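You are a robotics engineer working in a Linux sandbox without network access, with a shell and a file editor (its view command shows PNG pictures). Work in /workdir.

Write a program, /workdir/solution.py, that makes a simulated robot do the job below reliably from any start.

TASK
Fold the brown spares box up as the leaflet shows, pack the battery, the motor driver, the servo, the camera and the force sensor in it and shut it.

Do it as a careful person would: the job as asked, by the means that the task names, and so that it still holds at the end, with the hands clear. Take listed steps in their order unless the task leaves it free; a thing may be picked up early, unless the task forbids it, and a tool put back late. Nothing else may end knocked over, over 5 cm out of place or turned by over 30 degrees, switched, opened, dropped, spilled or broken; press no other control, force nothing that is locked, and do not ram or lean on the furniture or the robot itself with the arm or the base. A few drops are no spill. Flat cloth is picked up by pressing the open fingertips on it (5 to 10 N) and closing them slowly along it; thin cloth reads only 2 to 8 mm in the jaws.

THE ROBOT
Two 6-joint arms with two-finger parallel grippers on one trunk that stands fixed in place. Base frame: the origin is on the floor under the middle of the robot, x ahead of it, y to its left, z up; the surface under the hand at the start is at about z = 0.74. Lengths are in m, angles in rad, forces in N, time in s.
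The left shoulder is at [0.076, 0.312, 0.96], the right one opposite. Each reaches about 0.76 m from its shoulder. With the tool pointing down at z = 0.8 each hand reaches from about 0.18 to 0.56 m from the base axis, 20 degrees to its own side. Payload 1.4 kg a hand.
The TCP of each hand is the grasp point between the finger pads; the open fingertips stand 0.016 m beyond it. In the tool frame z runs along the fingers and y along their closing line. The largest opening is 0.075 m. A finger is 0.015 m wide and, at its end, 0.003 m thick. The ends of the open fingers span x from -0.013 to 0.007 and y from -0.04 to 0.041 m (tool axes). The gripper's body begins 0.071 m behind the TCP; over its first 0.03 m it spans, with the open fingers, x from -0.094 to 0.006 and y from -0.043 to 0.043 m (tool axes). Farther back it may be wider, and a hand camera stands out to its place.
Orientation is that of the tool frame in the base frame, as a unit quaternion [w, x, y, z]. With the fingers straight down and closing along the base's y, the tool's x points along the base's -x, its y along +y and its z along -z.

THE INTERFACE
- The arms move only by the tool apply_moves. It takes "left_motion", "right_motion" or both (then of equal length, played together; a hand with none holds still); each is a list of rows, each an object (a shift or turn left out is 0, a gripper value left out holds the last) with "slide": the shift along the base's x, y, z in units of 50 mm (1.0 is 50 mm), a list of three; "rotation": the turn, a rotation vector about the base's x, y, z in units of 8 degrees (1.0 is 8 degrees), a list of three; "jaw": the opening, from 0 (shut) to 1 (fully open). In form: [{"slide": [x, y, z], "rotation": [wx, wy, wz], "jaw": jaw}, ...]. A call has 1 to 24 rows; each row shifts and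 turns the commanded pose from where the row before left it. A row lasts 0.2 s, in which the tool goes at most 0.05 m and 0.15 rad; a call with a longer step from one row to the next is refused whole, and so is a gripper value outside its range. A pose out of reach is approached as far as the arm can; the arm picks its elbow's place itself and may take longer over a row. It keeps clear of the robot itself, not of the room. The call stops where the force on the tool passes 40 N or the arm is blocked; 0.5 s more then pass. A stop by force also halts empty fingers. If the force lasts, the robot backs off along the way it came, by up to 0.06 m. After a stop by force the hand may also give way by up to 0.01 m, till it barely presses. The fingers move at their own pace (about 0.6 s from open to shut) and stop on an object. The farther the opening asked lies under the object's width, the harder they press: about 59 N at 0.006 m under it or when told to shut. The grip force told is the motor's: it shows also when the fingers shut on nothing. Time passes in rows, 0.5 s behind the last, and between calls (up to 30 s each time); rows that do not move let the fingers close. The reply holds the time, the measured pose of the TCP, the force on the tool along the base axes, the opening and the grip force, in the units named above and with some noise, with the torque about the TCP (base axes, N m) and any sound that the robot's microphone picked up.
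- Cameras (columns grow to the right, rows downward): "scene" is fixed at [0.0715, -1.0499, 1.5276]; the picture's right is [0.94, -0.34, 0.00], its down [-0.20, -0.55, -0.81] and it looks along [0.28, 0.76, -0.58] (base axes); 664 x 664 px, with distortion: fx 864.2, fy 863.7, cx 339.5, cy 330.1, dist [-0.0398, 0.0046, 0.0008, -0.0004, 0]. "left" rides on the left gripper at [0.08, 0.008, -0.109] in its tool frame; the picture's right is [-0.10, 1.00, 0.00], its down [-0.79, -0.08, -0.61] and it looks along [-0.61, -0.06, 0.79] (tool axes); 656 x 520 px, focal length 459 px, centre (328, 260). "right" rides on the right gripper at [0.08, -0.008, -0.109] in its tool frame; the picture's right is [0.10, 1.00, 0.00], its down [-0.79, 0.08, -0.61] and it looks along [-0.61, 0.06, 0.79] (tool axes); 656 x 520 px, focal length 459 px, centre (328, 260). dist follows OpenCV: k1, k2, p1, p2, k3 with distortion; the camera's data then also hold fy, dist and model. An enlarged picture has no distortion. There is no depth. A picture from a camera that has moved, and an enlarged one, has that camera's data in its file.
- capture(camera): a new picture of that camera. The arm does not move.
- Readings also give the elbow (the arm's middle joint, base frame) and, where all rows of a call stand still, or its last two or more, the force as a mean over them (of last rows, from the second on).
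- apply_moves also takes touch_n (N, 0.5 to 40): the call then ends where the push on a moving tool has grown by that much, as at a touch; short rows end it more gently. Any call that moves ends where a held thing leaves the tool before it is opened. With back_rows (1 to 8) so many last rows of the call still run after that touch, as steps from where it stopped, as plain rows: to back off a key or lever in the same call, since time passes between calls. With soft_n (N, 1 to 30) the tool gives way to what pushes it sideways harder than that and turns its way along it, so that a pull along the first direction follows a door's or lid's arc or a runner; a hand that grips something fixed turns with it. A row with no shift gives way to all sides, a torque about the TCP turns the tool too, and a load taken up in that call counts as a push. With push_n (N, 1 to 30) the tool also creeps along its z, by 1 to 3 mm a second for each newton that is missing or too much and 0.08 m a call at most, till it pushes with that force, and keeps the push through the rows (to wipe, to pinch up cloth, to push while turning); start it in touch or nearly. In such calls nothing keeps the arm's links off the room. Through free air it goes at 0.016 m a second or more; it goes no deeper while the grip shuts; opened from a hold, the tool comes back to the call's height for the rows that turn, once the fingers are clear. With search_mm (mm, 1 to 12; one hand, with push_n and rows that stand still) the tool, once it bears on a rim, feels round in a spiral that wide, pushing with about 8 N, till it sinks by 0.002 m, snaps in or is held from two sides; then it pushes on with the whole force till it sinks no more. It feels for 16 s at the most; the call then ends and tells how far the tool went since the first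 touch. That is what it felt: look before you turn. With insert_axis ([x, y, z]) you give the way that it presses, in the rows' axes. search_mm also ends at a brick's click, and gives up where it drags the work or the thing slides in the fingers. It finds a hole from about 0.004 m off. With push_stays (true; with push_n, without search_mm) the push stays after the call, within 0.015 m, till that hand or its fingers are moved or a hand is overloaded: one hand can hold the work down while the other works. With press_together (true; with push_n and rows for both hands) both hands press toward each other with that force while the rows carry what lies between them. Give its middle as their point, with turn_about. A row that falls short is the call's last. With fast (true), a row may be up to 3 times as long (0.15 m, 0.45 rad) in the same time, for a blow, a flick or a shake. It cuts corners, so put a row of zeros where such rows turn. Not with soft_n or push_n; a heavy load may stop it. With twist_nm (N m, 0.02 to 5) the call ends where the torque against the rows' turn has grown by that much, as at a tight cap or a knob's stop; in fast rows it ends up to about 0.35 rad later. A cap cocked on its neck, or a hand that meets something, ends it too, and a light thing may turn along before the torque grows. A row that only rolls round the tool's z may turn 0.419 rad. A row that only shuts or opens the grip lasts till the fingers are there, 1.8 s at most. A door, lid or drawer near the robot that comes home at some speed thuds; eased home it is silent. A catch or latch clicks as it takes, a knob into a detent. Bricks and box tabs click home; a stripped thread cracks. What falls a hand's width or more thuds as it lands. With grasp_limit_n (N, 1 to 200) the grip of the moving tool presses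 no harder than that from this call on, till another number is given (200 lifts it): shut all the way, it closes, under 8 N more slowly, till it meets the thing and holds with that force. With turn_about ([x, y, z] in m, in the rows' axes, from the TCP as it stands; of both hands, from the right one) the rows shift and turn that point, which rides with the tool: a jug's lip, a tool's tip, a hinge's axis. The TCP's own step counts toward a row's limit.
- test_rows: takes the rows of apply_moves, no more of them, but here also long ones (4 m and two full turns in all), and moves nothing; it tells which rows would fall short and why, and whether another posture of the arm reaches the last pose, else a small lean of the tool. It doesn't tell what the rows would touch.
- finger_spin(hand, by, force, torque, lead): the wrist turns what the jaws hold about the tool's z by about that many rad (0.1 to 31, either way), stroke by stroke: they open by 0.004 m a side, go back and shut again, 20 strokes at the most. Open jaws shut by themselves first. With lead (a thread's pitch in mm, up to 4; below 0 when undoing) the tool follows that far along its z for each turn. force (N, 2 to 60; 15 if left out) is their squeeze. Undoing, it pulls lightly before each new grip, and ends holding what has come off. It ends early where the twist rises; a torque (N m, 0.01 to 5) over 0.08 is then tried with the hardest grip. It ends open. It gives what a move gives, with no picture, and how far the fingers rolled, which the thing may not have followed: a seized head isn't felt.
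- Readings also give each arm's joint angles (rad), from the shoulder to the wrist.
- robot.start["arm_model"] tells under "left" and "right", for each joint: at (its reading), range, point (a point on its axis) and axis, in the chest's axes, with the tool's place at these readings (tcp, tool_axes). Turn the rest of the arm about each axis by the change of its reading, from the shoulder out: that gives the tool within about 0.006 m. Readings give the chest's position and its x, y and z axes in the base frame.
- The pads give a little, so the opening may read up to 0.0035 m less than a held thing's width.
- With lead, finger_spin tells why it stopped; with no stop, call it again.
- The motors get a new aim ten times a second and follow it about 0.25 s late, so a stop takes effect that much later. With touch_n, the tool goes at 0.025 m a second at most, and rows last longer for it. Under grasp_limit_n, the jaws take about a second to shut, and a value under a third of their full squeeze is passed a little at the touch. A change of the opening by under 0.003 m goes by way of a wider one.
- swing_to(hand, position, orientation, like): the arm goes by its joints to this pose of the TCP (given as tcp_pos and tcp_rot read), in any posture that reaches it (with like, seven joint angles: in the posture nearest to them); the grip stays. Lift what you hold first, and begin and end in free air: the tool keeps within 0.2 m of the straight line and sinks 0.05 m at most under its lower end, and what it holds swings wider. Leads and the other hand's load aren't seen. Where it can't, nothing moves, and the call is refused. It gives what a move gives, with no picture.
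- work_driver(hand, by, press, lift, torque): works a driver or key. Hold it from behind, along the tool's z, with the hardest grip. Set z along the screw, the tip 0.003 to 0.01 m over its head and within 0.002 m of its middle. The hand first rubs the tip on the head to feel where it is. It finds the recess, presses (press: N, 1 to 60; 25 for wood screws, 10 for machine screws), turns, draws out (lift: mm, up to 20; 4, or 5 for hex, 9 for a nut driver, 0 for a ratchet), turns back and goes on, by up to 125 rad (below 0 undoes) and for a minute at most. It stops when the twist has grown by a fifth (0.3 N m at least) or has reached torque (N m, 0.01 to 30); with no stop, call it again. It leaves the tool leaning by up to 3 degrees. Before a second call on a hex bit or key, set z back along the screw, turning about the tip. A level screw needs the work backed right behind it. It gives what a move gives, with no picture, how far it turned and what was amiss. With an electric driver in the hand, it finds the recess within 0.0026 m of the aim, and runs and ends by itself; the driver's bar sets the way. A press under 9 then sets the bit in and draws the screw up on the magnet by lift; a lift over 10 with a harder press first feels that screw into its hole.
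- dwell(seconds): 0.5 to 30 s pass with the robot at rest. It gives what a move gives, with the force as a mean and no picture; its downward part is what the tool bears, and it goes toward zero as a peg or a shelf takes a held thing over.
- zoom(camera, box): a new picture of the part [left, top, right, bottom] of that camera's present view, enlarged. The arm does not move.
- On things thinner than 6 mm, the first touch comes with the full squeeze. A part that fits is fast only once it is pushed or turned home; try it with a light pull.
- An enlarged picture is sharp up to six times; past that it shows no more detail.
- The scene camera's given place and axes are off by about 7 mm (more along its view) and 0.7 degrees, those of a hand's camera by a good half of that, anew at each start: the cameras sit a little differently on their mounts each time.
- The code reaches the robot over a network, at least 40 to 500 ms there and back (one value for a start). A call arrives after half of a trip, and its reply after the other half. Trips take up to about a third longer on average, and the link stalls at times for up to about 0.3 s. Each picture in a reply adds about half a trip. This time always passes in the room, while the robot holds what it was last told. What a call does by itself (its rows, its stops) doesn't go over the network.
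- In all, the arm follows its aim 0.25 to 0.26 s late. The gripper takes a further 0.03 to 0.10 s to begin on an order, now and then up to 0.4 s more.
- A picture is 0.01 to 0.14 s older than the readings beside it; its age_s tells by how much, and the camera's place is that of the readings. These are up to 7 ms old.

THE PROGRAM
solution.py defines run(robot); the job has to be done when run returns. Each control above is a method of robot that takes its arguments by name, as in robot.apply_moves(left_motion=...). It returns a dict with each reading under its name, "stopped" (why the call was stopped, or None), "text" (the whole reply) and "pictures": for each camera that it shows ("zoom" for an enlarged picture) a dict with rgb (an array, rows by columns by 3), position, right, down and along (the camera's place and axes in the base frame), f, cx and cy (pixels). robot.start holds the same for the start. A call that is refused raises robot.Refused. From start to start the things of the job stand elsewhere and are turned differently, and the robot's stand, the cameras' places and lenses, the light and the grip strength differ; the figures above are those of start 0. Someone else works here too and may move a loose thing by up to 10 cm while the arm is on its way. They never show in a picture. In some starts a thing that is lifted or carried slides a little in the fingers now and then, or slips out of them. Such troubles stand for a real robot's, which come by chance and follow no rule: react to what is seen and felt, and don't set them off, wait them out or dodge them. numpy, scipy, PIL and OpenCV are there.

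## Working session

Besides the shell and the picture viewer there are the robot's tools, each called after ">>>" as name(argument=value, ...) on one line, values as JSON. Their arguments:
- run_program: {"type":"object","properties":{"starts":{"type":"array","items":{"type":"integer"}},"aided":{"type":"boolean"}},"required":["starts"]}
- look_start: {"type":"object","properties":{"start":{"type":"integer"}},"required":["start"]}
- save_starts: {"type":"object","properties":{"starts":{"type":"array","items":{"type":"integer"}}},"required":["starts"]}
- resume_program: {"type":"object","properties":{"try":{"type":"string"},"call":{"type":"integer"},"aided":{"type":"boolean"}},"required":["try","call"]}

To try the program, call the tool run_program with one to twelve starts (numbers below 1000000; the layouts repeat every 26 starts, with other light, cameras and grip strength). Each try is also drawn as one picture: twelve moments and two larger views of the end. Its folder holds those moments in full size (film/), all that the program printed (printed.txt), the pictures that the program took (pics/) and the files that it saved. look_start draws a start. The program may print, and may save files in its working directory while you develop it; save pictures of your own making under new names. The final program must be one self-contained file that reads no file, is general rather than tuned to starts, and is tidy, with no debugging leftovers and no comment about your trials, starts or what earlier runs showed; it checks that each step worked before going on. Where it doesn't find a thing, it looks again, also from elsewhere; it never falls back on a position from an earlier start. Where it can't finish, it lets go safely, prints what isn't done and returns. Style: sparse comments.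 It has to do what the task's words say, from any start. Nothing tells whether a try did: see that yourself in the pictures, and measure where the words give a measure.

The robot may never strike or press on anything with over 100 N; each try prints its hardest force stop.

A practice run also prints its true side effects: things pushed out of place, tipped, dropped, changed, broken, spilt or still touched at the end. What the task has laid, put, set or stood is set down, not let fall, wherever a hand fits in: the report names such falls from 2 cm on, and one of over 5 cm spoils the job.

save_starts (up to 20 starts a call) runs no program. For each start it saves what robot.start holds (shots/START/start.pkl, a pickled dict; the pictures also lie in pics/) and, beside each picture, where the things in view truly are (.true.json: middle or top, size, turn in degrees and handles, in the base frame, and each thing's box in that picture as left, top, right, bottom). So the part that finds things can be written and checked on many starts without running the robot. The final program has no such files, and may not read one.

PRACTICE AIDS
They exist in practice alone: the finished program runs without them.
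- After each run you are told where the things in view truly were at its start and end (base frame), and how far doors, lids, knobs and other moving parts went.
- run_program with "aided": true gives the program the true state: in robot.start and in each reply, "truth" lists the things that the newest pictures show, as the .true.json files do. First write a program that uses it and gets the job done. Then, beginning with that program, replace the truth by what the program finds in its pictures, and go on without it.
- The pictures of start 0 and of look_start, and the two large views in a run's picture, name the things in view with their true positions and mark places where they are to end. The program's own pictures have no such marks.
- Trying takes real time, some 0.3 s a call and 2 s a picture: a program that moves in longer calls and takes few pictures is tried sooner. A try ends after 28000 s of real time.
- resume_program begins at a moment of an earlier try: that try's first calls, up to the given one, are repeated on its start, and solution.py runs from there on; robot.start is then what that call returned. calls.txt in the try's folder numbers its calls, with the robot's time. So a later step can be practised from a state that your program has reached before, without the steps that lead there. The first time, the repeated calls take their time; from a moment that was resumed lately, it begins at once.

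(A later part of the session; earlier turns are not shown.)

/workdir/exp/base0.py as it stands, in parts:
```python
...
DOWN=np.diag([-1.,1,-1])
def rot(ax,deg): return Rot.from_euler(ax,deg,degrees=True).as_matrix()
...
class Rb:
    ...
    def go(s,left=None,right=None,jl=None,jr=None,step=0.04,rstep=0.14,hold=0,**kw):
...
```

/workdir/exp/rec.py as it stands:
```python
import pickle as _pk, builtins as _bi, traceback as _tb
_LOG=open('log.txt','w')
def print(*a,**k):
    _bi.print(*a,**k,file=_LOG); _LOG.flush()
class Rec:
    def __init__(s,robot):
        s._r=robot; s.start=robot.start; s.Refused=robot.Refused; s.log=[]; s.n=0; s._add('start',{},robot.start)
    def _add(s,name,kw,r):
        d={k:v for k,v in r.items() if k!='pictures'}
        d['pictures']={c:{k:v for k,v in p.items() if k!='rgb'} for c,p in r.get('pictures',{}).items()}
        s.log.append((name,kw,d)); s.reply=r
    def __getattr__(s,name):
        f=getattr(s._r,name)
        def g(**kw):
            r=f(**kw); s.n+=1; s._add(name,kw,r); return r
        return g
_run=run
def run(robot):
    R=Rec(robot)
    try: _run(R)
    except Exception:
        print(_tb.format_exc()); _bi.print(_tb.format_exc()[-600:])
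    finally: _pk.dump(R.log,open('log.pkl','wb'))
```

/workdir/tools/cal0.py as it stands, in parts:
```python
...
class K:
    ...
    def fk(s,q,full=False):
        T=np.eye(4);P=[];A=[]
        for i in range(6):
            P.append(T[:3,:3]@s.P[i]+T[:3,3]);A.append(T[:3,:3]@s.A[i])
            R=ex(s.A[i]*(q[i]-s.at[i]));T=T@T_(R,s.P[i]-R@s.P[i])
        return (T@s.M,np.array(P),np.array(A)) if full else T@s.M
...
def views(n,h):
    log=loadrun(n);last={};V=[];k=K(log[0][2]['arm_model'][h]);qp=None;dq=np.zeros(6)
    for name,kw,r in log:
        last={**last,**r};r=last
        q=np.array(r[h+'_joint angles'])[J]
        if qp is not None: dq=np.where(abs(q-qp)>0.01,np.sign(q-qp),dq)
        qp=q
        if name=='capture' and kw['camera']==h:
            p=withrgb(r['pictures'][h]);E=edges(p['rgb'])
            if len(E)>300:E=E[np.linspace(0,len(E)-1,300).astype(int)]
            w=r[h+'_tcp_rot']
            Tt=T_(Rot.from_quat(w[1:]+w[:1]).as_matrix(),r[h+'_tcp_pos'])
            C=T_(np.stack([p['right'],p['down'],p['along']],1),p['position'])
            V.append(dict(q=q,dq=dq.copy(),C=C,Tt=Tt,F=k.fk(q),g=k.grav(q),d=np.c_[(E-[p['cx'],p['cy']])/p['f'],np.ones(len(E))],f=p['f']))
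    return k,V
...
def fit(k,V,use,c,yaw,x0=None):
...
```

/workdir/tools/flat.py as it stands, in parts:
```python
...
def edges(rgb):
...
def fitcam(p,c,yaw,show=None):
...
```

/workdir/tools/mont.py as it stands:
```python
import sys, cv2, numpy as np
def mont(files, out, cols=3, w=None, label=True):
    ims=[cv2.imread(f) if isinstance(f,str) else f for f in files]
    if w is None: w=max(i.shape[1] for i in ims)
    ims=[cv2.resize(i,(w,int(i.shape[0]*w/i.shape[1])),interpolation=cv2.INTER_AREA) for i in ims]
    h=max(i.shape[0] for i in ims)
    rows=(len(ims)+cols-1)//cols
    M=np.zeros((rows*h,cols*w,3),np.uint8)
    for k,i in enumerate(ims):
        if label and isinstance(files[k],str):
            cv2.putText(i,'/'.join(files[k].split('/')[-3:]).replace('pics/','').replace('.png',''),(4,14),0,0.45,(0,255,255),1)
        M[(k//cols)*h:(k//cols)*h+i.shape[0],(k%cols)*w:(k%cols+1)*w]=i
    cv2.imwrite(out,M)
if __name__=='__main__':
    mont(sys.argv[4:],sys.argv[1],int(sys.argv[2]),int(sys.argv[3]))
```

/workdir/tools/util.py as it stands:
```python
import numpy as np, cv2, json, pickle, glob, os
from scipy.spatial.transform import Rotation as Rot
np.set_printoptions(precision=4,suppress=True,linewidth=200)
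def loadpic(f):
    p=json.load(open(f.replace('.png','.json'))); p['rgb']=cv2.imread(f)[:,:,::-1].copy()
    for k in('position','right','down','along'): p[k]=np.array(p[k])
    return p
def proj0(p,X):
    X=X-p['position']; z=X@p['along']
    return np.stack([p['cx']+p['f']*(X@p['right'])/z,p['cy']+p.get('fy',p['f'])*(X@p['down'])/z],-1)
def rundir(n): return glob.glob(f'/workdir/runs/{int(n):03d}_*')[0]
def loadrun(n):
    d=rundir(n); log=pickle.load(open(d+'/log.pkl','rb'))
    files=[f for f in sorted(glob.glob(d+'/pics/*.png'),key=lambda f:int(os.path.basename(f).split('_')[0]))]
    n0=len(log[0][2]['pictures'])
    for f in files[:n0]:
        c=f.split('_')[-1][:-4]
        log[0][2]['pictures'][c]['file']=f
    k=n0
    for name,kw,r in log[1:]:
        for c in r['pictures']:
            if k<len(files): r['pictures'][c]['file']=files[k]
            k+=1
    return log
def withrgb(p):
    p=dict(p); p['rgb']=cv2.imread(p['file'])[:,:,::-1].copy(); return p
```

```bash
cd /workdir; cat > /tmp/a.py <<'EOF'
import sys; sys.path.insert(0,'tools')
from flat import *
from mont import mont
log=loadrun(4)
P=[r['pictures']['right'] for n,kw,r in log if n=='capture' and kw['camera']=='right']
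ims=[]
for i in (2,8,10):
    p=withrgb(P[i]);im=p['rgb'][:,:,::-1].copy();print(p['age_s'])
    for e in edges(p['rgb']): cv2.circle(im,(int(e[0]),int(e[1])),1,(0,0,255),-1)
    ims.append(im)
mont(ims,'v/a.png',3,600)
EOF
python3 /tmp/a.py
```

```text
0.042
0.02
0.032
```

View /workdir/v/a.png

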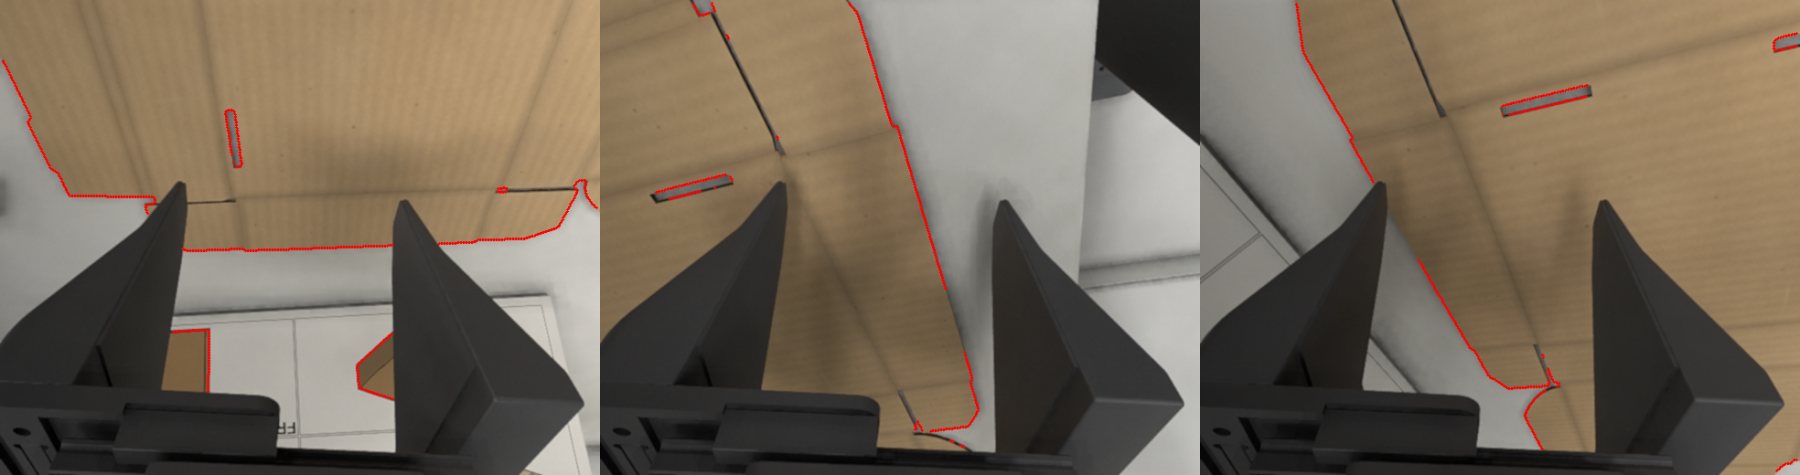

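```bash
cd /workdir; cat > exp/e3.py <<'EOF'
def run(robot):
    b=Rb(robot)
    b.go(left=([0.25,0.55,0.98],DOWN),right=([0.3,-0.3,0.95],DOWN))
    h='right';sg=-1
    for (x,y,z,yaw,tx,ty,n) in [(0.42,0.02,0.91,75,0,0,1),(0.32,0.07,0.79,75,0,0,4),(0.32,0.07,0.79,75,0,-35,1),(0.5,0.08,0.79,75,0,0,4),(0.33,0.03,0.9,0,0,0,2),(0.45,0.06,0.85,0,0,0,4)]:
            R=rot('x',-sg*tx)@rot('y',ty)@rot('z',-sg*yaw)@DOWN
            r=b.go(**{h:([x,sg*y,z],R)})
            for i in range(n):
                robot.capture(camera=h)
                if i>0: robot.dwell(seconds=0.5*i)
EOF
cat exp/base0.py exp/e3.py exp/rec.py > solution.py
cat > /tmp/a.py <<'EOF'
import sys; sys.path.insert(0,'tools')
from flat import *
log=loadrun(sys.argv[1])
last={}
for name,kw,r in log:
    last={**last,**r}; r=last
    if name=='capture' and kw['camera']!='scene':
        h=kw['camera'];p=withrgb(r['pictures'][h])
        x,inl,med,n=fitcam(p,np.array([0.4286,-0.003,0.743]),3.65)
        dR=Rot.from_rotvec(np.radians(x[3:])).as_matrix()
        tcp=np.array(r[h+'_tcp_pos']); e=p['position']+x[:3]*1e-3+dR@(tcp-p['position'])-tcp
        print(r['t'],p['age_s'],p['position'],np.round(r[h+'_joint angles'],3)[[0,1,3,4]],'tcp err',np.round(e*1e3,1),'rot',np.round(x[3:],1),f'{inl:.2f} {med:.2f} {n}')
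EOF
```

```text
(no output)
```

>>> run_program(starts=[7])

```text
start 7: the program ran to its end; ended at 31 s after 33 calls; force stops 0; side effects: none; picture: runs/005_start7/film.png
truly, at the start (base frame, m): brown spares box middle [0.429, -0.003, 0.741], turned 4.0 degrees; battery middle [0.605, 0.455, 0.749], turned 95.0 degrees; brown spares box inside top [0.428, -0.001, 0.743], turned 4.0 degrees; motor driver middle [0.534, 0.351, 0.749], turned -92.0 degrees; servo middle [0.293, -0.195, 0.75], turned -96.0 degrees; camera middle [0.519, -0.249, 0.75], turned -110.0 degrees; force sensor middle [0.336, 0.433, 0.749], turned -4.0 degrees; brown spares box left lid wing middle [0.309, 0.209, 0.741], turned to 0.0 degrees (shut 90.0, open 0.0); brown spares box lid middle [0.415, 0.213, 0.741], turned to 0.0 degrees (shut 90.0, open 0.0); brown spares box left back ear middle [0.306, 0.099, 0.741], turned to 0.0 degrees (shut 90.0, open 0.0); brown spares box lid flap middle [0.408, 0.313, 0.741], turned to 0.0 degrees (shut 90.0, open 0.0); brown spares box back wall middle [0.421, 0.107, 0.741], turned to -0.0 degrees (shut 90.0, open 0.0); brown spares box right lid wing middle [0.52, 0.223, 0.741], turned to 0.0 degrees (shut 90.0, open 0.0); brown spares box left side middle [0.313, -0.011, 0.741], turned to 0.0 degrees (shut 90.0, open 0.0); brown spares box right back ear middle [0.537, 0.114, 0.741], turned to 0.0 degrees (shut 90.0, open 0.0); top tool chest drawer middle [0.611, -0.7, 0.872], slid to 0.0 (shut 0.0, open 0.375)
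truly, at the end (base frame, m): brown spares box middle [0.429, -0.003, 0.741], turned 4.0 degrees; battery middle [0.605, 0.455, 0.749], turned 95.0 degrees; brown spares box inside top [0.428, -0.001, 0.743], turned 4.0 degrees; motor driver middle [0.534, 0.351, 0.749], turned -92.0 degrees; camera middle [0.519, -0.249, 0.75], turned -110.0 degrees; force sensor middle [0.336, 0.433, 0.749], turned -4.0 degrees; brown spares box front wall middle [0.436, -0.114, 0.741], turned to -0.0 degrees (shut 90.0, open 0.0); brown spares box wall top middle [0.437, -0.141, 0.741], turned to -0.0 degrees (shut 90.0, open 0.0); brown spares box inner wall middle [0.439, -0.168, 0.741], turned to 0.0 degrees (shut 90.0, open 0.0); brown spares box right side middle [0.544, 0.004, 0.741], turned to 0.0 degrees (shut 90.0, open 0.0); brown spares box right front ear middle [0.551, -0.108, 0.741], turned to -0.0 degrees (shut 90.0, open 0.0); brown spares box left side middle [0.313, -0.011, 0.741], turned to 0.0 degrees (shut 90.0, open 0.0); brown spares box left front ear middle [0.321, -0.123, 0.741], turned to -0.0 degrees (shut 90.0, open 0.0); brown spares box back wall middle [0.421, 0.107, 0.741], turned to -0.0 degrees (shut 90.0, open 0.0); brown spares box right back ear middle [0.537, 0.114, 0.741], turned to 0.0 degrees (shut 90.0, open 0.0); brown spares box left back ear middle [0.306, 0.099, 0.741], turned to 0.0 degrees (shut 90.0, open 0.0)
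truly, parts that move: brown spares box left lid wing turns from 90 (shut) to 0 (open) degrees: 0 at the start, 0 to 0 on the way, 0 at the end; brown spares box lid turns from 90 (shut) to 0 (open) degrees: 0 at the start, 0 to 0 on the way, 0 at the end; brown spares box left back ear turns from 90 (shut) to 0 (open) degrees: 0 at the start, 0 to 0 on the way, 0 at the end; brown spares box lid flap turns from 90 (shut) to 0 (open) degrees: 0 at the start, 0 to 0 on the way, 0 at the end; brown spares box back wall turns from 90 (shut) to 0 (open) degrees: -0 at the start, -0 to -0 on the way, -0 at the end; brown spares box right lid wing turns from 90 (shut) to 0 (open) degrees: 0 at the start, 0 to 0 on the way, 0 at the end; brown spares box left side turns from 90 (shut) to 0 (open) degrees: 0 at the start, 0 to 0 on the way, 0 at the end; brown spares box right back ear turns from 90 (shut) to 0 (open) degrees: 0 at the start, 0 to 0 on the way, 0 at the end
```

```bash
cd /workdir; python3 /tmp/a.py 5
```

```text
5.0 0.043 [ 0.4028 -0.0993  1.023 ] [0.717 1.009 0.593 1.548] tcp err [-0.3 11.5 11.7] rot [ 4.5 -5.2 -2.6] 0.79 0.26 866
6.7 0.028 [ 0.3048 -0.1508  0.8992] [0.787 0.63  1.789 0.73 ] tcp err [-16.1   1.5  -7.7] rot [ 0.6 -2.4 -2.7] 0.89 0.25 359
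6.7 0.024 [ 0.3048 -0.1508  0.8992] [0.787 0.63  1.789 0.73 ] tcp err [-12.   -1.4   1.5] rot [ 0.4 -2.  -2.8] 0.84 0.22 408
8.1 0.034 [ 0.3058 -0.1497  0.8998] [0.787 0.63  1.784 0.73 ] tcp err [-6.7  4.8 -0.9] rot [ 2.2 -2.5 -2.8] 0.80 0.41 433
9.7 0.041 [ 0.3059 -0.1497  0.8998] [0.787 0.63  1.784 0.73 ] tcp err [-6.5  5.1 -0.5] rot [ 2.1 -2.1 -2.8] 0.81 0.37 401
13.5 0.032 [ 0.2463 -0.1483  0.8729] [1.002 0.459 2.231 0.094] tcp err [-10.6   6.4   1.5] rot [ 4.  -2.2 -1.8] 0.69 0.72 616
15.4 0.026 [ 0.4843 -0.1583  0.8974] [0.529 1.26  0.602 1.293] tcp err [12.4 10.9 21.5] rot [ 3.9 -7.  -2.9] 0.86 0.31 534
15.4 0.046 [ 0.4836 -0.1589  0.8955] [0.529 1.26  0.602 1.293] tcp err [ 10.3  28.7 -25.7] rot [15.2 -0.7 -7.7] 0.16 8.55 572
16.7 0.042 [ 0.4849 -0.1582  0.8987] [0.529 1.248 0.621 1.274] tcp err [-7.6 -1.  -0.6] rot [ 1.8 -3.  -2.6] 0.83 0.30 601
18.4 0.026 [ 0.4849 -0.1582  0.8986] [0.529 1.248 0.623 1.274] tcp err [-7.7 -1.  -0.5] rot [ 1.8 -3.  -2.6] 0.84 0.31 595
23.2 0.014 [ 0.2495 -0.0373  1.0089] [0.71  0.583 1.391 1.164] tcp err [-5.8 11.2 -0.4] rot [ 2.2 -3.5 -2.7] 0.83 0.39 1086
23.2 0.033 [ 0.2495 -0.0373  1.0089] [0.71  0.583 1.391 1.164] tcp err [-5.7 11.1 -0.3] rot [ 2.2 -3.5 -2.7] 0.83 0.39 1082
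26.0 0.038 [ 0.3684 -0.0667  0.9607] [0.506 0.998 0.859 1.278] tcp err [-1.7  7.6  1.4] rot [ 1.8 -3.7 -2.8] 0.81 0.31 642
26.0 0.024 [ 0.3679 -0.0671  0.9599] [0.506 0.998 0.859 1.278] tcp err [-2.9  7.2  0.7] rot [ 1.6 -3.6 -2.8] 0.82 0.31 627
27.3 0.02 [ 0.368  -0.0673  0.9598] [0.504 0.998 0.86  1.278] tcp err [-3.2  7.1  0.4] rot [ 1.7 -3.6 -2.7] 0.80 0.34 662
29.0 0.038 [ 0.368  -0.0674  0.9597] [0.504 0.998 0.86  1.278] tcp err [-3.2  7.3  0.4] rot [ 1.7 -3.6 -2.7] 0.81 0.33 651
```

```bash
cd /workdir; cat > /tmp/a.py <<'EOF'
import sys; sys.path.insert(0,'tools')
from cal0 import *
c=np.array([0.4286,-0.003,0.743])
for h in('right','left'):
    k,V=views(4,h)
    V=[v for i,v in enumerate(V) if i not in (0,2,7,8,10)] if h=='right' else [v for i,v in enumerate(V) if i not in (0,2)]
    if h=='right':
        _,V2=views(5,h); V+=[V2[i] for i in (4,5,9,11,15)]
    b=['dq','base','cam','crot','box']
    x=fit(k,V,b,c,3.65)
    fit(k,V,b+['flex','back'],c,3.65,x)
    fit(k,V,b+['flex','back','brot','trot'],c,3.65,x)
EOF
python3 /tmp/a.py; python3 - <<'EOF'
import sys; sys.path.insert(0,'/workdir/tools')
from cal0 import *
for s in (0,7,3):
  st=pickle.load(open(f'/workdir/shots/{s}/start.pkl','rb'))
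  for h in('left','right'):
    k=K(st['arm_model'][h]); T,P,A=k.fk([0,0,np.pi/2,0,np.pi/2,0],True)
    if s==0: print(h,P.ravel(),A.ravel(),T[:3].ravel())
    print(s,h,st['pictures'][h]['f'],st['pictures'][h]['cx'],st['pictures'][h]['rgb'].shape,st['chest position'],k.P[0])
EOF
```

```text
['dq', 'base', 'cam', 'crot', 'box'] median px 1.61 [2.2 0.5 0.3 2.7 1.5 1.3 1.  1.9 4.2 1.4 2.3 0.7 2.  3.8 0.8 0.7]
     dq[-0.45  0.19 -0.24 -3.48  0.43  1.95] base[-14.57  -0.78   2.14] cam[ 3.11 -1.73 -4.87] crot[0.08 0.3  0.24] box[ 0.08 -0.01  0.1 ]
['dq', 'base', 'cam', 'crot', 'box', 'flex', 'back'] median px 0.99 [1.5 0.5 0.5 1.4 1.  1.1 0.8 0.6 2.8 0.8 0.6 0.7 1.4 1.4 0.8 1.2]
     dq[-0.44 -0.16 -0.86 -3.32  0.47  2.06] base[-15.52  -0.7    0.75] cam[ 2.87 -2.09 -4.83] crot[-0.15  0.27  0.24] box[ 0.07 -0.03  0.04] flex[ 0.    0.04  0.07  0.31 -0.06  0.  ] back[ 0.02  0.1   0.08  0.16 -0.03  0.06]
['dq', 'base', 'cam', 'crot', 'box', 'flex', 'back', 'brot', 'trot'] median px 0.93 [1.2 0.5 0.6 1.4 0.6 0.9 0.8 0.8 1.4 0.7 0.5 0.3 1.2 1.4 1.2 1. ]
     dq[-0.46  0.59 -1.06 -3.39  0.26  1.57] base[-15.38  -1.67   0.28] cam[ 3.33 -1.37 -4.37] crot[-0.01  0.1   0.09] box[0.05 0.   0.04] flex[ 0.    0.05  0.1   0.34  0.16 -0.  ] back[0.   0.1  0.05 0.12 0.04 0.02] brot[ 0.12 -0.77  0.22] trot[-0.26 -0.17  0.79]
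['dq', 'base', 'cam', 'crot', 'box'] median px 0.92 [1.7 0.4 0.5 1.4 0.5 0.7 0.9 0.8 2.3 0.6 4.2 1.1 0.7 2. ]
     dq[-0.23 -0.53  0.73  1.89 -1.36  0.9 ] base[ 9.39  4.16 -5.63] cam[-2.33  1.64 -5.26] crot[-0.06 -0.5  -0.46] box[-0.01 -0.03  0.03]
['dq', 'base', 'cam', 'crot', 'box', 'flex', 'back'] median px 0.61 [0.9 0.4 0.3 0.6 0.9 0.5 1.  0.5 0.7 0.5 1.  0.3 0.5 0.6]
     dq[-0.14 -0.18 -0.68  2.23 -1.44  1.13] base[ 6.49  7.13 -4.78] cam[-2.51 -0.18 -4.67] crot[-0.14 -0.45 -0.27] box[-0.07  0.05  0.29] flex[ 0.    0.03  0.03  0.39  0.14 -0.  ] back[0.04 0.1  0.15 0.29 0.02 0.06]
['dq', 'base', 'cam', 'crot', 'box', 'flex', 'back', 'brot', 'trot'] median px 0.48 [0.6 0.4 0.4 0.7 0.9 0.4 0.4 0.4 0.6 0.4 0.8 0.3 0.4 0.7]
     dq[-0.39 -0.01 -0.48  1.8  -1.78  0.69] base[ 7.39  6.83 -3.19] cam[-3.22 -0.33 -3.97] crot[-0.22 -0.13 -0.02] box[-0.04  0.03  0.07] flex[ 0.    0.03  0.1   0.29  0.27 -0.  ] back[0.05 0.07 0.1  0.21 0.1  0.12] brot[ 0.29 -0.47 -0.45] trot[ 0.38  0.13 -0.72]
left [0.06   0.3    0.9191 0.08   0.3    0.96   0.08   0.3    1.224  0.325  0.3    1.284  0.399  0.3    1.3235 0.4343 0.3    1.284 ] [ 0.      0.     -1.     -0.      1.      0.     -0.      1.      0.     -0.      1.      0.      0.0001  0.      1.     -1.     -0.0001  0.0001] [-0.0001 -0.      1.      0.5653 -0.0001  1.      0.      0.3    -1.     -0.0001 -0.0001  1.24  ]
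0 left 459.0 328.0 (520, 656, 3) [-0.0001, -0.0001, 0.96] [0.06   0.3    0.9191]
right [ 0.06   -0.3     0.9191  0.08   -0.3     0.96    0.08   -0.2999  1.224   0.325  -0.2999  1.284   0.399  -0.3     1.3234  0.4343 -0.3     1.284 ] [ 0.      0.      1.     -0.      1.      0.     -0.      1.      0.     -0.      1.     -0.      0.0001  0.     -1.      1.      0.0001  0.0001] [ 0.0001 -0.0001  1.      0.5653  0.      1.      0.0001 -0.3    -1.      0.      0.0001  1.24  ]
0 right 459.0 328.0 (520, 656, 3) [-0.0001, -0.0001, 0.96] [ 0.06   -0.3     0.9191]
7 left 459.0 328.0 (520, 656, 3) [-0.0002, -0.0, 0.9599] [0.06   0.3    0.9191]
7 right 459.0 328.0 (520, 656, 3) [-0.0002, -0.0, 0.9599] [ 0.06   -0.3     0.9191]
3 left 459.0 328.0 (520, 656, 3) [0.0001, 0.0, 0.96] [0.06   0.3    0.9191]
3 right 459.0 328.0 (520, 656, 3) [0.0001, 0.0, 0.96] [ 0.06   -0.3     0.9191]
```

```bash
cd /workdir; cat > src/a_geom.py <<'EOF'
import cv2
import numpy as np

TABLE = 0.74
CARD = 0.003
ROW = 0.2


class Failed(Exception):
    pass


def unit(v):
    v = np.asarray(v, float)
    return v / np.linalg.norm(v)


def expm(w):
    return cv2.Rodrigues(np.asarray(w, float))[0]


def logm(R):
    v = np.array([R[2, 1] - R[1, 2], R[0, 2] - R[2, 0], R[1, 0] - R[0, 1]]) / 2
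    s, c = np.linalg.norm(v), (np.trace(R) - 1) / 2
    if s < 1e-6:
        return v if c > 0 else cv2.Rodrigues(np.ascontiguousarray(R))[0].ravel()
    return v * np.arctan2(s, c) / s


def frame(R=None, p=(0, 0, 0)):
    T = np.eye(4)
    if R is not None:
        T[:3, :3] = R
    T[:3, 3] = p
    return T


def shift(x=0.0, y=0.0, z=0.0):
    return frame(None, (x, y, z))


def turn(axis, deg):
    c, s = np.cos(np.radians(deg)), np.sin(np.radians(deg))
    i, j = (axis + 1) % 3, (axis + 2) % 3
    T = np.eye(4)
    T[i, i], T[i, j], T[j, i], T[j, j] = c, -s, s, c
    return T


def rx(deg):
    return turn(0, deg)


def ry(deg):
    return turn(1, deg)


def rz(deg):
    return turn(2, deg)


def inv(T):
    return frame(T[:3, :3].T, -T[:3, :3].T @ T[:3, 3])


def apply(T, points):
    return np.asarray(points, float) @ T[:3, :3].T + T[:3, 3]


def blend(A, B, s):
    return frame(expm(s * logm(B[:3, :3] @ A[:3, :3].T)) @ A[:3, :3], A[:3, 3] + s * (B[:3, 3] - A[:3, 3]))


def nudge(x):
    return frame(expm(x[3:6]), x[:3])


def heading(T):
    return np.degrees(np.arctan2(T[1, 0], T[0, 0]))


def wrap(deg, period=360):
    return (deg + period / 2) % period - period / 2


def sind(deg):
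    return np.sin(np.radians(deg))


def cosd(deg):
    return np.cos(np.radians(deg))


EOF
cat > exp/arm1.py <<'EOF'
np.set_printoptions(precision=4,suppress=True,linewidth=200)
DOWN = ry(180)
TIP = shift(z=0.016)
LOW = np.array([-148, -88, 2, -88, -88, -118])
HIGH = np.array([148, 118, 175, 88, 88, 118])

def links(side, q):
    shoulder = shift(0.06, 0.3 * side, 0.96) @ rz(q[0]) @ shift(0.02) @ ry(q[1])
    elbow = shoulder @ shift(z=0.264) @ ry(q[2] - 90)
    wrist = elbow @ shift(0.245, 0, 0.06) @ ry(q[3])
    cross = wrist @ shift(0.074) @ rz(-q[4])
    return shoulder, elbow, wrist, cross, cross @ rx(q[5]) @ shift(0.1663, 0, -0.044) @ ry(90)

def joints(side, T):
    w = apply(T, (-0.044, 0, -0.1663)) - (0.06, 0.3 * side, 0.96)
    q0 = np.degrees(np.arctan2(w[1], w[0]))
    local = rz(-q0) @ T
    z = local[:3, 2]
    pitch = np.degrees(np.arctan2(-z[2], z[0]))
    q4 = -np.degrees(np.arcsin(np.clip(z[1], -1, 1)))
    y = (rz(q4) @ ry(-pitch) @ local)[:3, 1]
    r, h = np.hypot(w[0], w[1]) - 0.02 - 0.074 * cosd(pitch), w[2] + 0.074 * sind(pitch)
    a, b, d = 0.264, np.hypot(0.245, 0.06), np.hypot(r, h)
    q1 = np.degrees(np.arctan2(r, h) - np.arccos(np.clip((a * a + d * d - b * b) / (2 * a * d), -1, 1)))
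    bend = np.degrees(np.arccos(np.clip((d * d - a * a - b * b) / (2 * a * b), -1, 1)))
    q2 = bend + np.degrees(np.arctan2(0.06, 0.245)) - 2000 * max(0, d - a - b + 0.005)
    return np.array([q0, q1, q2, pitch - q1 - q2 + 90, q4, np.degrees(np.arctan2(y[2], y[1]))])

def slack(q):
    return min((q - LOW).min(), (HIGH - q).min())

CAL={'right':([-0.45,0.19,-0.24,-3.48,0.43,1.95],[-14.57,-0.78,2.14]),'left':([0.23,-0.53,0.73,1.89,1.36,-0.9],[9.39,4.16,-5.63])}
class Arm:
    def __init__(s,rig,name):
        s.rig=rig;s.name=name;s.side=1 if name=='left' else -1
        s.dq=np.array(CAL[name][0]);s.base=np.array(CAL[name][1])*1e-3
        s.sent=s.read(); s.goal=s.true(s.sent); s.rows=[]
    def read(s):
        r=s.rig.last; w=np.array(r[s.name+'_tcp_rot']); n=np.linalg.norm(w[1:])
        return frame(expm(w[1:]/n*2*np.arctan2(n,w[0])),r[s.name+'_tcp_pos'])
    def true(s,T): return shift(*s.base)@links(s.side,joints(s.side,T)+s.dq)[-1]@TIP
    def order(s,T):
        q=joints(s.side,shift(*-s.base)@T@inv(TIP))-s.dq
        if slack(q)<0: raise Failed(f'{s.name} reach {q}')
        return links(s.side,q)[-1]
    def pose(s): return s.true(s.read())
    def to(s,*keys,v=0.15):
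        keys=[s.goal,*keys]
        t=np.cumsum([0]+[max(np.linalg.norm(B[:3,3]-A[:3,3])/v,np.linalg.norm(logm(B[:3,:3]@A[:3,:3].T))/0.65,1e-6) for A,B in zip(keys,keys[1:])])
        ramp=1+int(v/0.05)
        w=np.convolve(np.ones(int(np.ceil(t[-1]/ROW))),np.ones(ramp))
        for u in np.cumsum(w)/w.sum()*t[-1]:
            i=min(np.searchsorted(t,u),len(t)-1)
            s.rows.append([blend(keys[i-1],keys[i],(u-t[i-1])/(t[i]-t[i-1])),None])
        s.goal=keys[-1]; return s
    def jaw(s,w,n=3):
        s.rows+= [[s.goal,w/0.075]]+[[s.goal,None]]*(n-1); return s
    def wait(s,n): s.rows+=[[s.goal,None]]*n; return s
    def go(s,**k): return s.rig.go(**k)
class Rig:
    def __init__(s,robot):
        s.robot=robot;s.last=dict(robot.start);s.left=Arm(s,'left');s.right=Arm(s,'right');s.B=np.eye(4)
    def go(s,**kw):
        arms=[a for a in(s.left,s.right) if a.rows]; n=max(len(a.rows) for a in arms)
        for a in arms: a.wait(n-len(a.rows))
        for i in range(0,n,24):
            m={}
            for a in arms:
                rows=[]
                for T,j in a.rows[i:i+24]:
                    C=a.order(T); r={'slide':((C[:3,3]-a.sent[:3,3])/0.05).tolist(),'rotation':(logm(C[:3,:3]@a.sent[:3,:3].T)/np.radians(8)).tolist()}
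                    if j is not None:r['jaw']=j
                    rows.append(r);a.sent=C
                m[a.name+'_motion']=rows
            r=s.robot.apply_moves(**m,**kw); s.last.update(r)
            ex=[l for l in r['text'].split('\n') if not l.startswith(('left_','right_','chest','t:','left joints','right joints'))]
            if ex: print('   !!',ex)
            if r['stopped'] or 'out of reach' in r['text']:
                for a in arms: a.sent=a.read();a.goal=a.pose()
                break
        for a in arms:
            a.rows=[];s.show(a)
        s.truth()
        return r
    def show(s,a):
        g=(inv(s.B)@a.goal)[:3,3]*1e3;p=(inv(s.B)@a.pose())[:3,3]*1e3
        print(f"#{s.robot.n} {a.name[0]} goal {np.round(g,0)} at {np.round(p,1)} F{s.last[a.name+'_ft_force']} w{s.last[a.name+'_grip_width']*1e3:.1f}",end='')
    def truth(s):
        o=[]
        for t in s.robot.reply.get('truth',[]):
            if 'now' in t:
                if abs(t['now'])>0.4:o.append(f"{''.join(w[0] for w in t['name'][17:].split())}={t['now']:.0f}")
            elif t['name']=='brown spares box': o.append(f"box {t['centre']} {t['yaw']:.0f}/{t['tilt']}")
        print(' |',' '.join(o))
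def mm(x,y,z): return shift(x/1e3,y/1e3,z/1e3)
EOF
cat > exp/e4.py <<'EOF'
def run(robot):
    g=Rig(robot);L,R=g.left,g.right
    B=g.B=shift(0.4286,-0.003,0.74)@rz(3.65)
    OL=rx(-30)@DOWN
    OR=ry(-25)@rz(90)@DOWN
    def snap(): 
        robot.zoom(camera='scene',box=[230,180,470,420]); g.truth()
    L.jaw(0,1).to(B@mm(20,60,40)@OL); R.jaw(0,1).to(B@mm(-150,-100,150)@OR,B@mm(-155,-10,30)@OR); g.go()
    for z in (10,3,-2,-7,-12):
        L.to(B@mm(20,60,z)@OL,v=0.04).go()
    for z in (8,3,0,-3):
        R.to(B@mm(-155,-10,z)@OR,v=0.04).go()
    robot.capture(camera='right')
    for x in (-145,-140,-135):
        R.to(B@mm(x,-10,-2)@OR,v=0.02).go()
    robot.capture(camera='right')
    def arc(a,r): return B@mm(-91.5-r*cosd(a),-10,1.5+r*sind(a))@OR
    for a in (5,10,15,22,30,40):
        R.to(arc(a,43),v=0.02).go()
    robot.capture(camera='right'); robot.capture(camera='left'); snap()
    R.to(arc(40,35),v=0.02).go()
    R.to(arc(55,38),arc(70,38),arc(82,38),v=0.04).go()
    robot.capture(camera='right')
    R.to(arc(55,38),arc(30,50),v=0.04).go()
    robot.dwell(seconds=5); g.truth()
    robot.capture(camera='right'); snap()
EOF
cat src/a_geom.py exp/arm1.py exp/e4.py exp/rec.py > solution.py
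```

```text
(no output)
```

>>> run_program(starts=[7], aided=true)

```text
start 7: the program ran to its end; ended at 33 s after 31 calls; force stops 0; side effects: spares is still touched; picture: runs/006_start7/film.png
truly, at the start (base frame, m): brown spares box middle [0.429, -0.003, 0.741], turned 4.0 degrees; battery middle [0.605, 0.455, 0.749], turned 95.0 degrees; brown spares box inside top [0.428, -0.001, 0.743], turned 4.0 degrees; motor driver middle [0.534, 0.351, 0.749], turned -92.0 degrees; servo middle [0.293, -0.195, 0.75], turned -96.0 degrees; camera middle [0.519, -0.249, 0.75], turned -110.0 degrees; force sensor middle [0.336, 0.433, 0.749], turned -4.0 degrees; brown spares box left lid wing middle [0.309, 0.209, 0.741], turned to 0.0 degrees (shut 90.0, open 0.0); brown spares box lid middle [0.415, 0.213, 0.741], turned to 0.0 degrees (shut 90.0, open 0.0); brown spares box left back ear middle [0.306, 0.099, 0.741], turned to 0.0 degrees (shut 90.0, open 0.0); brown spares box lid flap middle [0.408, 0.313, 0.741], turned to 0.0 degrees (shut 90.0, open 0.0); brown spares box back wall middle [0.421, 0.107, 0.741], turned to -0.0 degrees (shut 90.0, open 0.0); brown spares box right lid wing middle [0.52, 0.223, 0.741], turned to 0.0 degrees (shut 90.0, open 0.0); brown spares box left side middle [0.313, -0.011, 0.741], turned to 0.0 degrees (shut 90.0, open 0.0); brown spares box right back ear middle [0.537, 0.114, 0.741], turned to 0.0 degrees (shut 90.0, open 0.0); top tool chest drawer middle [0.611, -0.7, 0.872], slid to 0.0 (shut 0.0, open 0.375)
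truly, at the end (base frame, m): brown spares box middle [0.429, -0.009, 0.741], turned 4.0 degrees; battery middle [0.605, 0.455, 0.749], turned 95.0 degrees; brown spares box inside top [0.429, -0.007, 0.743], turned 4.0 degrees; motor driver middle [0.534, 0.351, 0.749], turned -92.0 degrees; servo middle [0.293, -0.195, 0.75], turned -96.0 degrees; camera middle [0.519, -0.249, 0.75], turned -110.0 degrees; brown spares box back wall middle [0.422, 0.102, 0.742], turned to 0.1 degrees (shut 90.0, open 0.0); brown spares box left side middle [0.313, -0.016, 0.742], turned to 0.0 degrees (shut 90.0, open 0.0); brown spares box right back ear middle [0.537, 0.109, 0.742], turned to 0.1 degrees (shut 90.0, open 0.0); brown spares box left front ear middle [0.321, -0.128, 0.742], turned to -0.0 degrees (shut 90.0, open 0.0); brown spares box right side middle [0.544, -0.001, 0.742], turned to 0.0 degrees (shut 90.0, open 0.0); brown spares box left back ear middle [0.307, 0.094, 0.742], turned to 0.0 degrees (shut 90.0, open 0.0); brown spares box lid middle [0.415, 0.207, 0.742], turned to -0.1 degrees (shut 90.0, open 0.0); brown spares box right lid wing middle [0.52, 0.217, 0.742], turned to 0.0 degrees (shut 90.0, open 0.0); brown spares box front wall middle [0.436, -0.119, 0.742], turned to -0.0 degrees (shut 90.0, open 0.0); brown spares box left lid wing middle [0.31, 0.204, 0.742], turned to -0.0 degrees (shut 90.0, open 0.0)
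truly, parts that move: brown spares box left lid wing turns from 90 (shut) to 0 (open) degrees: 0 at the start, 0 to 0 on the way, -0 at the end; brown spares box lid turns from 90 (shut) to 0 (open) degrees: 0 at the start, -0.1 to 0 on the way, -0.1 at the end; brown spares box left back ear turns from 90 (shut) to 0 (open) degrees: 0 at the start, 0 to 0 on the way, 0 at the end; brown spares box lid flap turns from 90 (shut) to 0 (open) degrees: 0 at the start, 0 to 0 on the way, 0 at the end; brown spares box back wall turns from 90 (shut) to 0 (open) degrees: -0 at the start, -0 to 0.1 on the way, 0.1 at the end; brown spares box right lid wing turns from 90 (shut) to 0 (open) degrees: 0 at the start, 0 to 0 on the way, 0 at the end; brown spares box left side turns from 90 (shut) to 0 (open) degrees: 0 at the start, 0 to 0 on the way, 0 at the end; brown spares box right back ear turns from 90 (shut) to 0 (open) degrees: 0 at the start, 0 to 0.1 on the way, 0.1 at the end
```

```bash
cd /workdir; cat > tools/show.sh <<'EOF'
#!/bin/bash
# show.sh [run] [cols] [width]: log + montage of the pictures of a run
d=$(ls -d runs/* | tail -1); [ -n "$1" ] && [ "$1" != "-" ] && d=$(ls -d runs/$(printf %03d $1)_*)
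cut -c1-230 $d/log.txt
python3 tools/mont.py v/a.png ${2:-4} ${3:-450} $(ls $d/pics/*.png | grep -v /000_)
EOF
chmod +x tools/show.sh; tools/show.sh
```

```text
#1 l goal [20. 60. 40.] at [22.  62.3 40.5] F[-2.5, 0.7, 1.3] w0.0#1 r goal [-155.  -10.   30.] at [-156.6  -11.7   29.9] F[-0.6, -3.1, 2.2] w0.0 | box [0.429, -0.003, 0.741] 4/0
#2 l goal [20. 60. 10.] at [20.3 61.6 10.2] F[-1.9, 0.9, 1.4] w0.0 | box [0.429, -0.003, 0.741] 4/0
#3 l goal [20. 60.  3.] at [20.2 62.1  2.9] F[-2.2, 1.3, 1.4] w0.0 | box [0.429, -0.003, 0.741] 4/0
#4 l goal [20. 60. -2.] at [19.9 61.2  0.5] F[-3.8, 2.5, 4.3] w0.0 | box [0.429, -0.004, 0.741] 4/0
#5 l goal [20. 60. -7.] at [19.3 59.4 -0.5] F[2.8, 4.5, 10.5] w0.0 | box [0.429, -0.005, 0.741] 4/0
#6 l goal [ 20.  60. -12.] at [19.6 57.8 -1.5] F[-2.0, 4.0, 12.0] w0.0 | box [0.429, -0.007, 0.741] 4/0
#7 r goal [-155.  -10.    8.] at [-156.2  -11.1    9.4] F[-0.1, 0.8, 1.7] w0.0 | box [0.429, -0.007, 0.741] 4/0
#8 r goal [-155.  -10.    3.] at [-156.6  -10.8    4.5] F[-2.3, -2.6, 3.9] w0.0 | box [0.429, -0.007, 0.741] 4/0
#9 r goal [-155.  -10.    0.] at [-156.1  -11.8    4.1] F[-3.2, -2.6, 8.0] w0.0 | box [0.429, -0.007, 0.741] 4/0
#10 r goal [-155.  -10.   -3.] at [-155.9  -12.3    3.1] F[-8.7, -2.4, 16.6] w0.0 | box [0.429, -0.007, 0.741] 4/0
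#12 r goal [-145.  -10.   -2.] at [-154.7  -13.1    2.8] F[-15.5, 0.7, 23.0] w0.0 | box [0.429, -0.008, 0.741] 4/0
#13 r goal [-140.  -10.   -2.] at [-154.2  -13.2    2.5] F[-19.1, 0.5, 28.4] w0.0 | box [0.429, -0.008, 0.741] 4/0
#14 r goal [-135.  -10.   -2.] at [-153.9  -13.5    2.2] F[-20.3, 0.8, 31.5] w0.0 | box [0.429, -0.008, 0.741] 4/0
#16 r goal [-134.  -10.    5.] at [-153.9  -12.7    3.6] F[-13.4, 3.4, 15.9] w0.0 | box [0.429, -0.008, 0.741] 4/0
#17 r goal [-134.  -10.    9.] at [-136.4  -11.6    9.6] F[1.2, 1.1, -0.9] w0.0 | box [0.429, -0.008, 0.741] 4/0
#18 r goal [-133.  -10.   13.] at [-134.8  -10.2   12.6] F[1.1, 1.1, -2.1] w0.0 | box [0.429, -0.008, 0.741] 4/0
#19 r goal [-131.  -10.   18.] at [-133.1  -10.5   16.4] F[-0.6, 1.1, -2.3] w0.0 | box [0.429, -0.008, 0.741] 4/0
#20 r goal [-129.  -10.   23.] at [-130.   -10.9   22. ] F[-0.8, 0.6, -1.4] w0.0 | box [0.429, -0.008, 0.741] 4/0
#21 r goal [-124.  -10.   29.] at [-125.2   -9.6   28.5] F[-0.8, -0.1, -2.5] w0.0 | box [0.429, -0.008, 0.741] 4/0
 | box [0.429, -0.008, 0.741] 4/0
#25 r goal [-118.  -10.   24.] at [-119.9  -11.1   25.1] F[-0.8, -1.1, 1.5] w0.0 | box [0.429, -0.008, 0.741] 4/0
#26 r goal [-97. -10.  39.] at [-97.4  -9.8  40.5] F[-1.4, -1.7, -0.4] w0.0 | box [0.429, -0.008, 0.741] 4/0
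#28 r goal [-135.  -10.   26.] at [-137.   -10.6   26.8] F[0.4, -0.1, -1.2] w0.0 | box [0.429, -0.009, 0.741] 4/0
 | box [0.429, -0.009, 0.741] 4/0
 | box [0.429, -0.009, 0.741] 4/0
```

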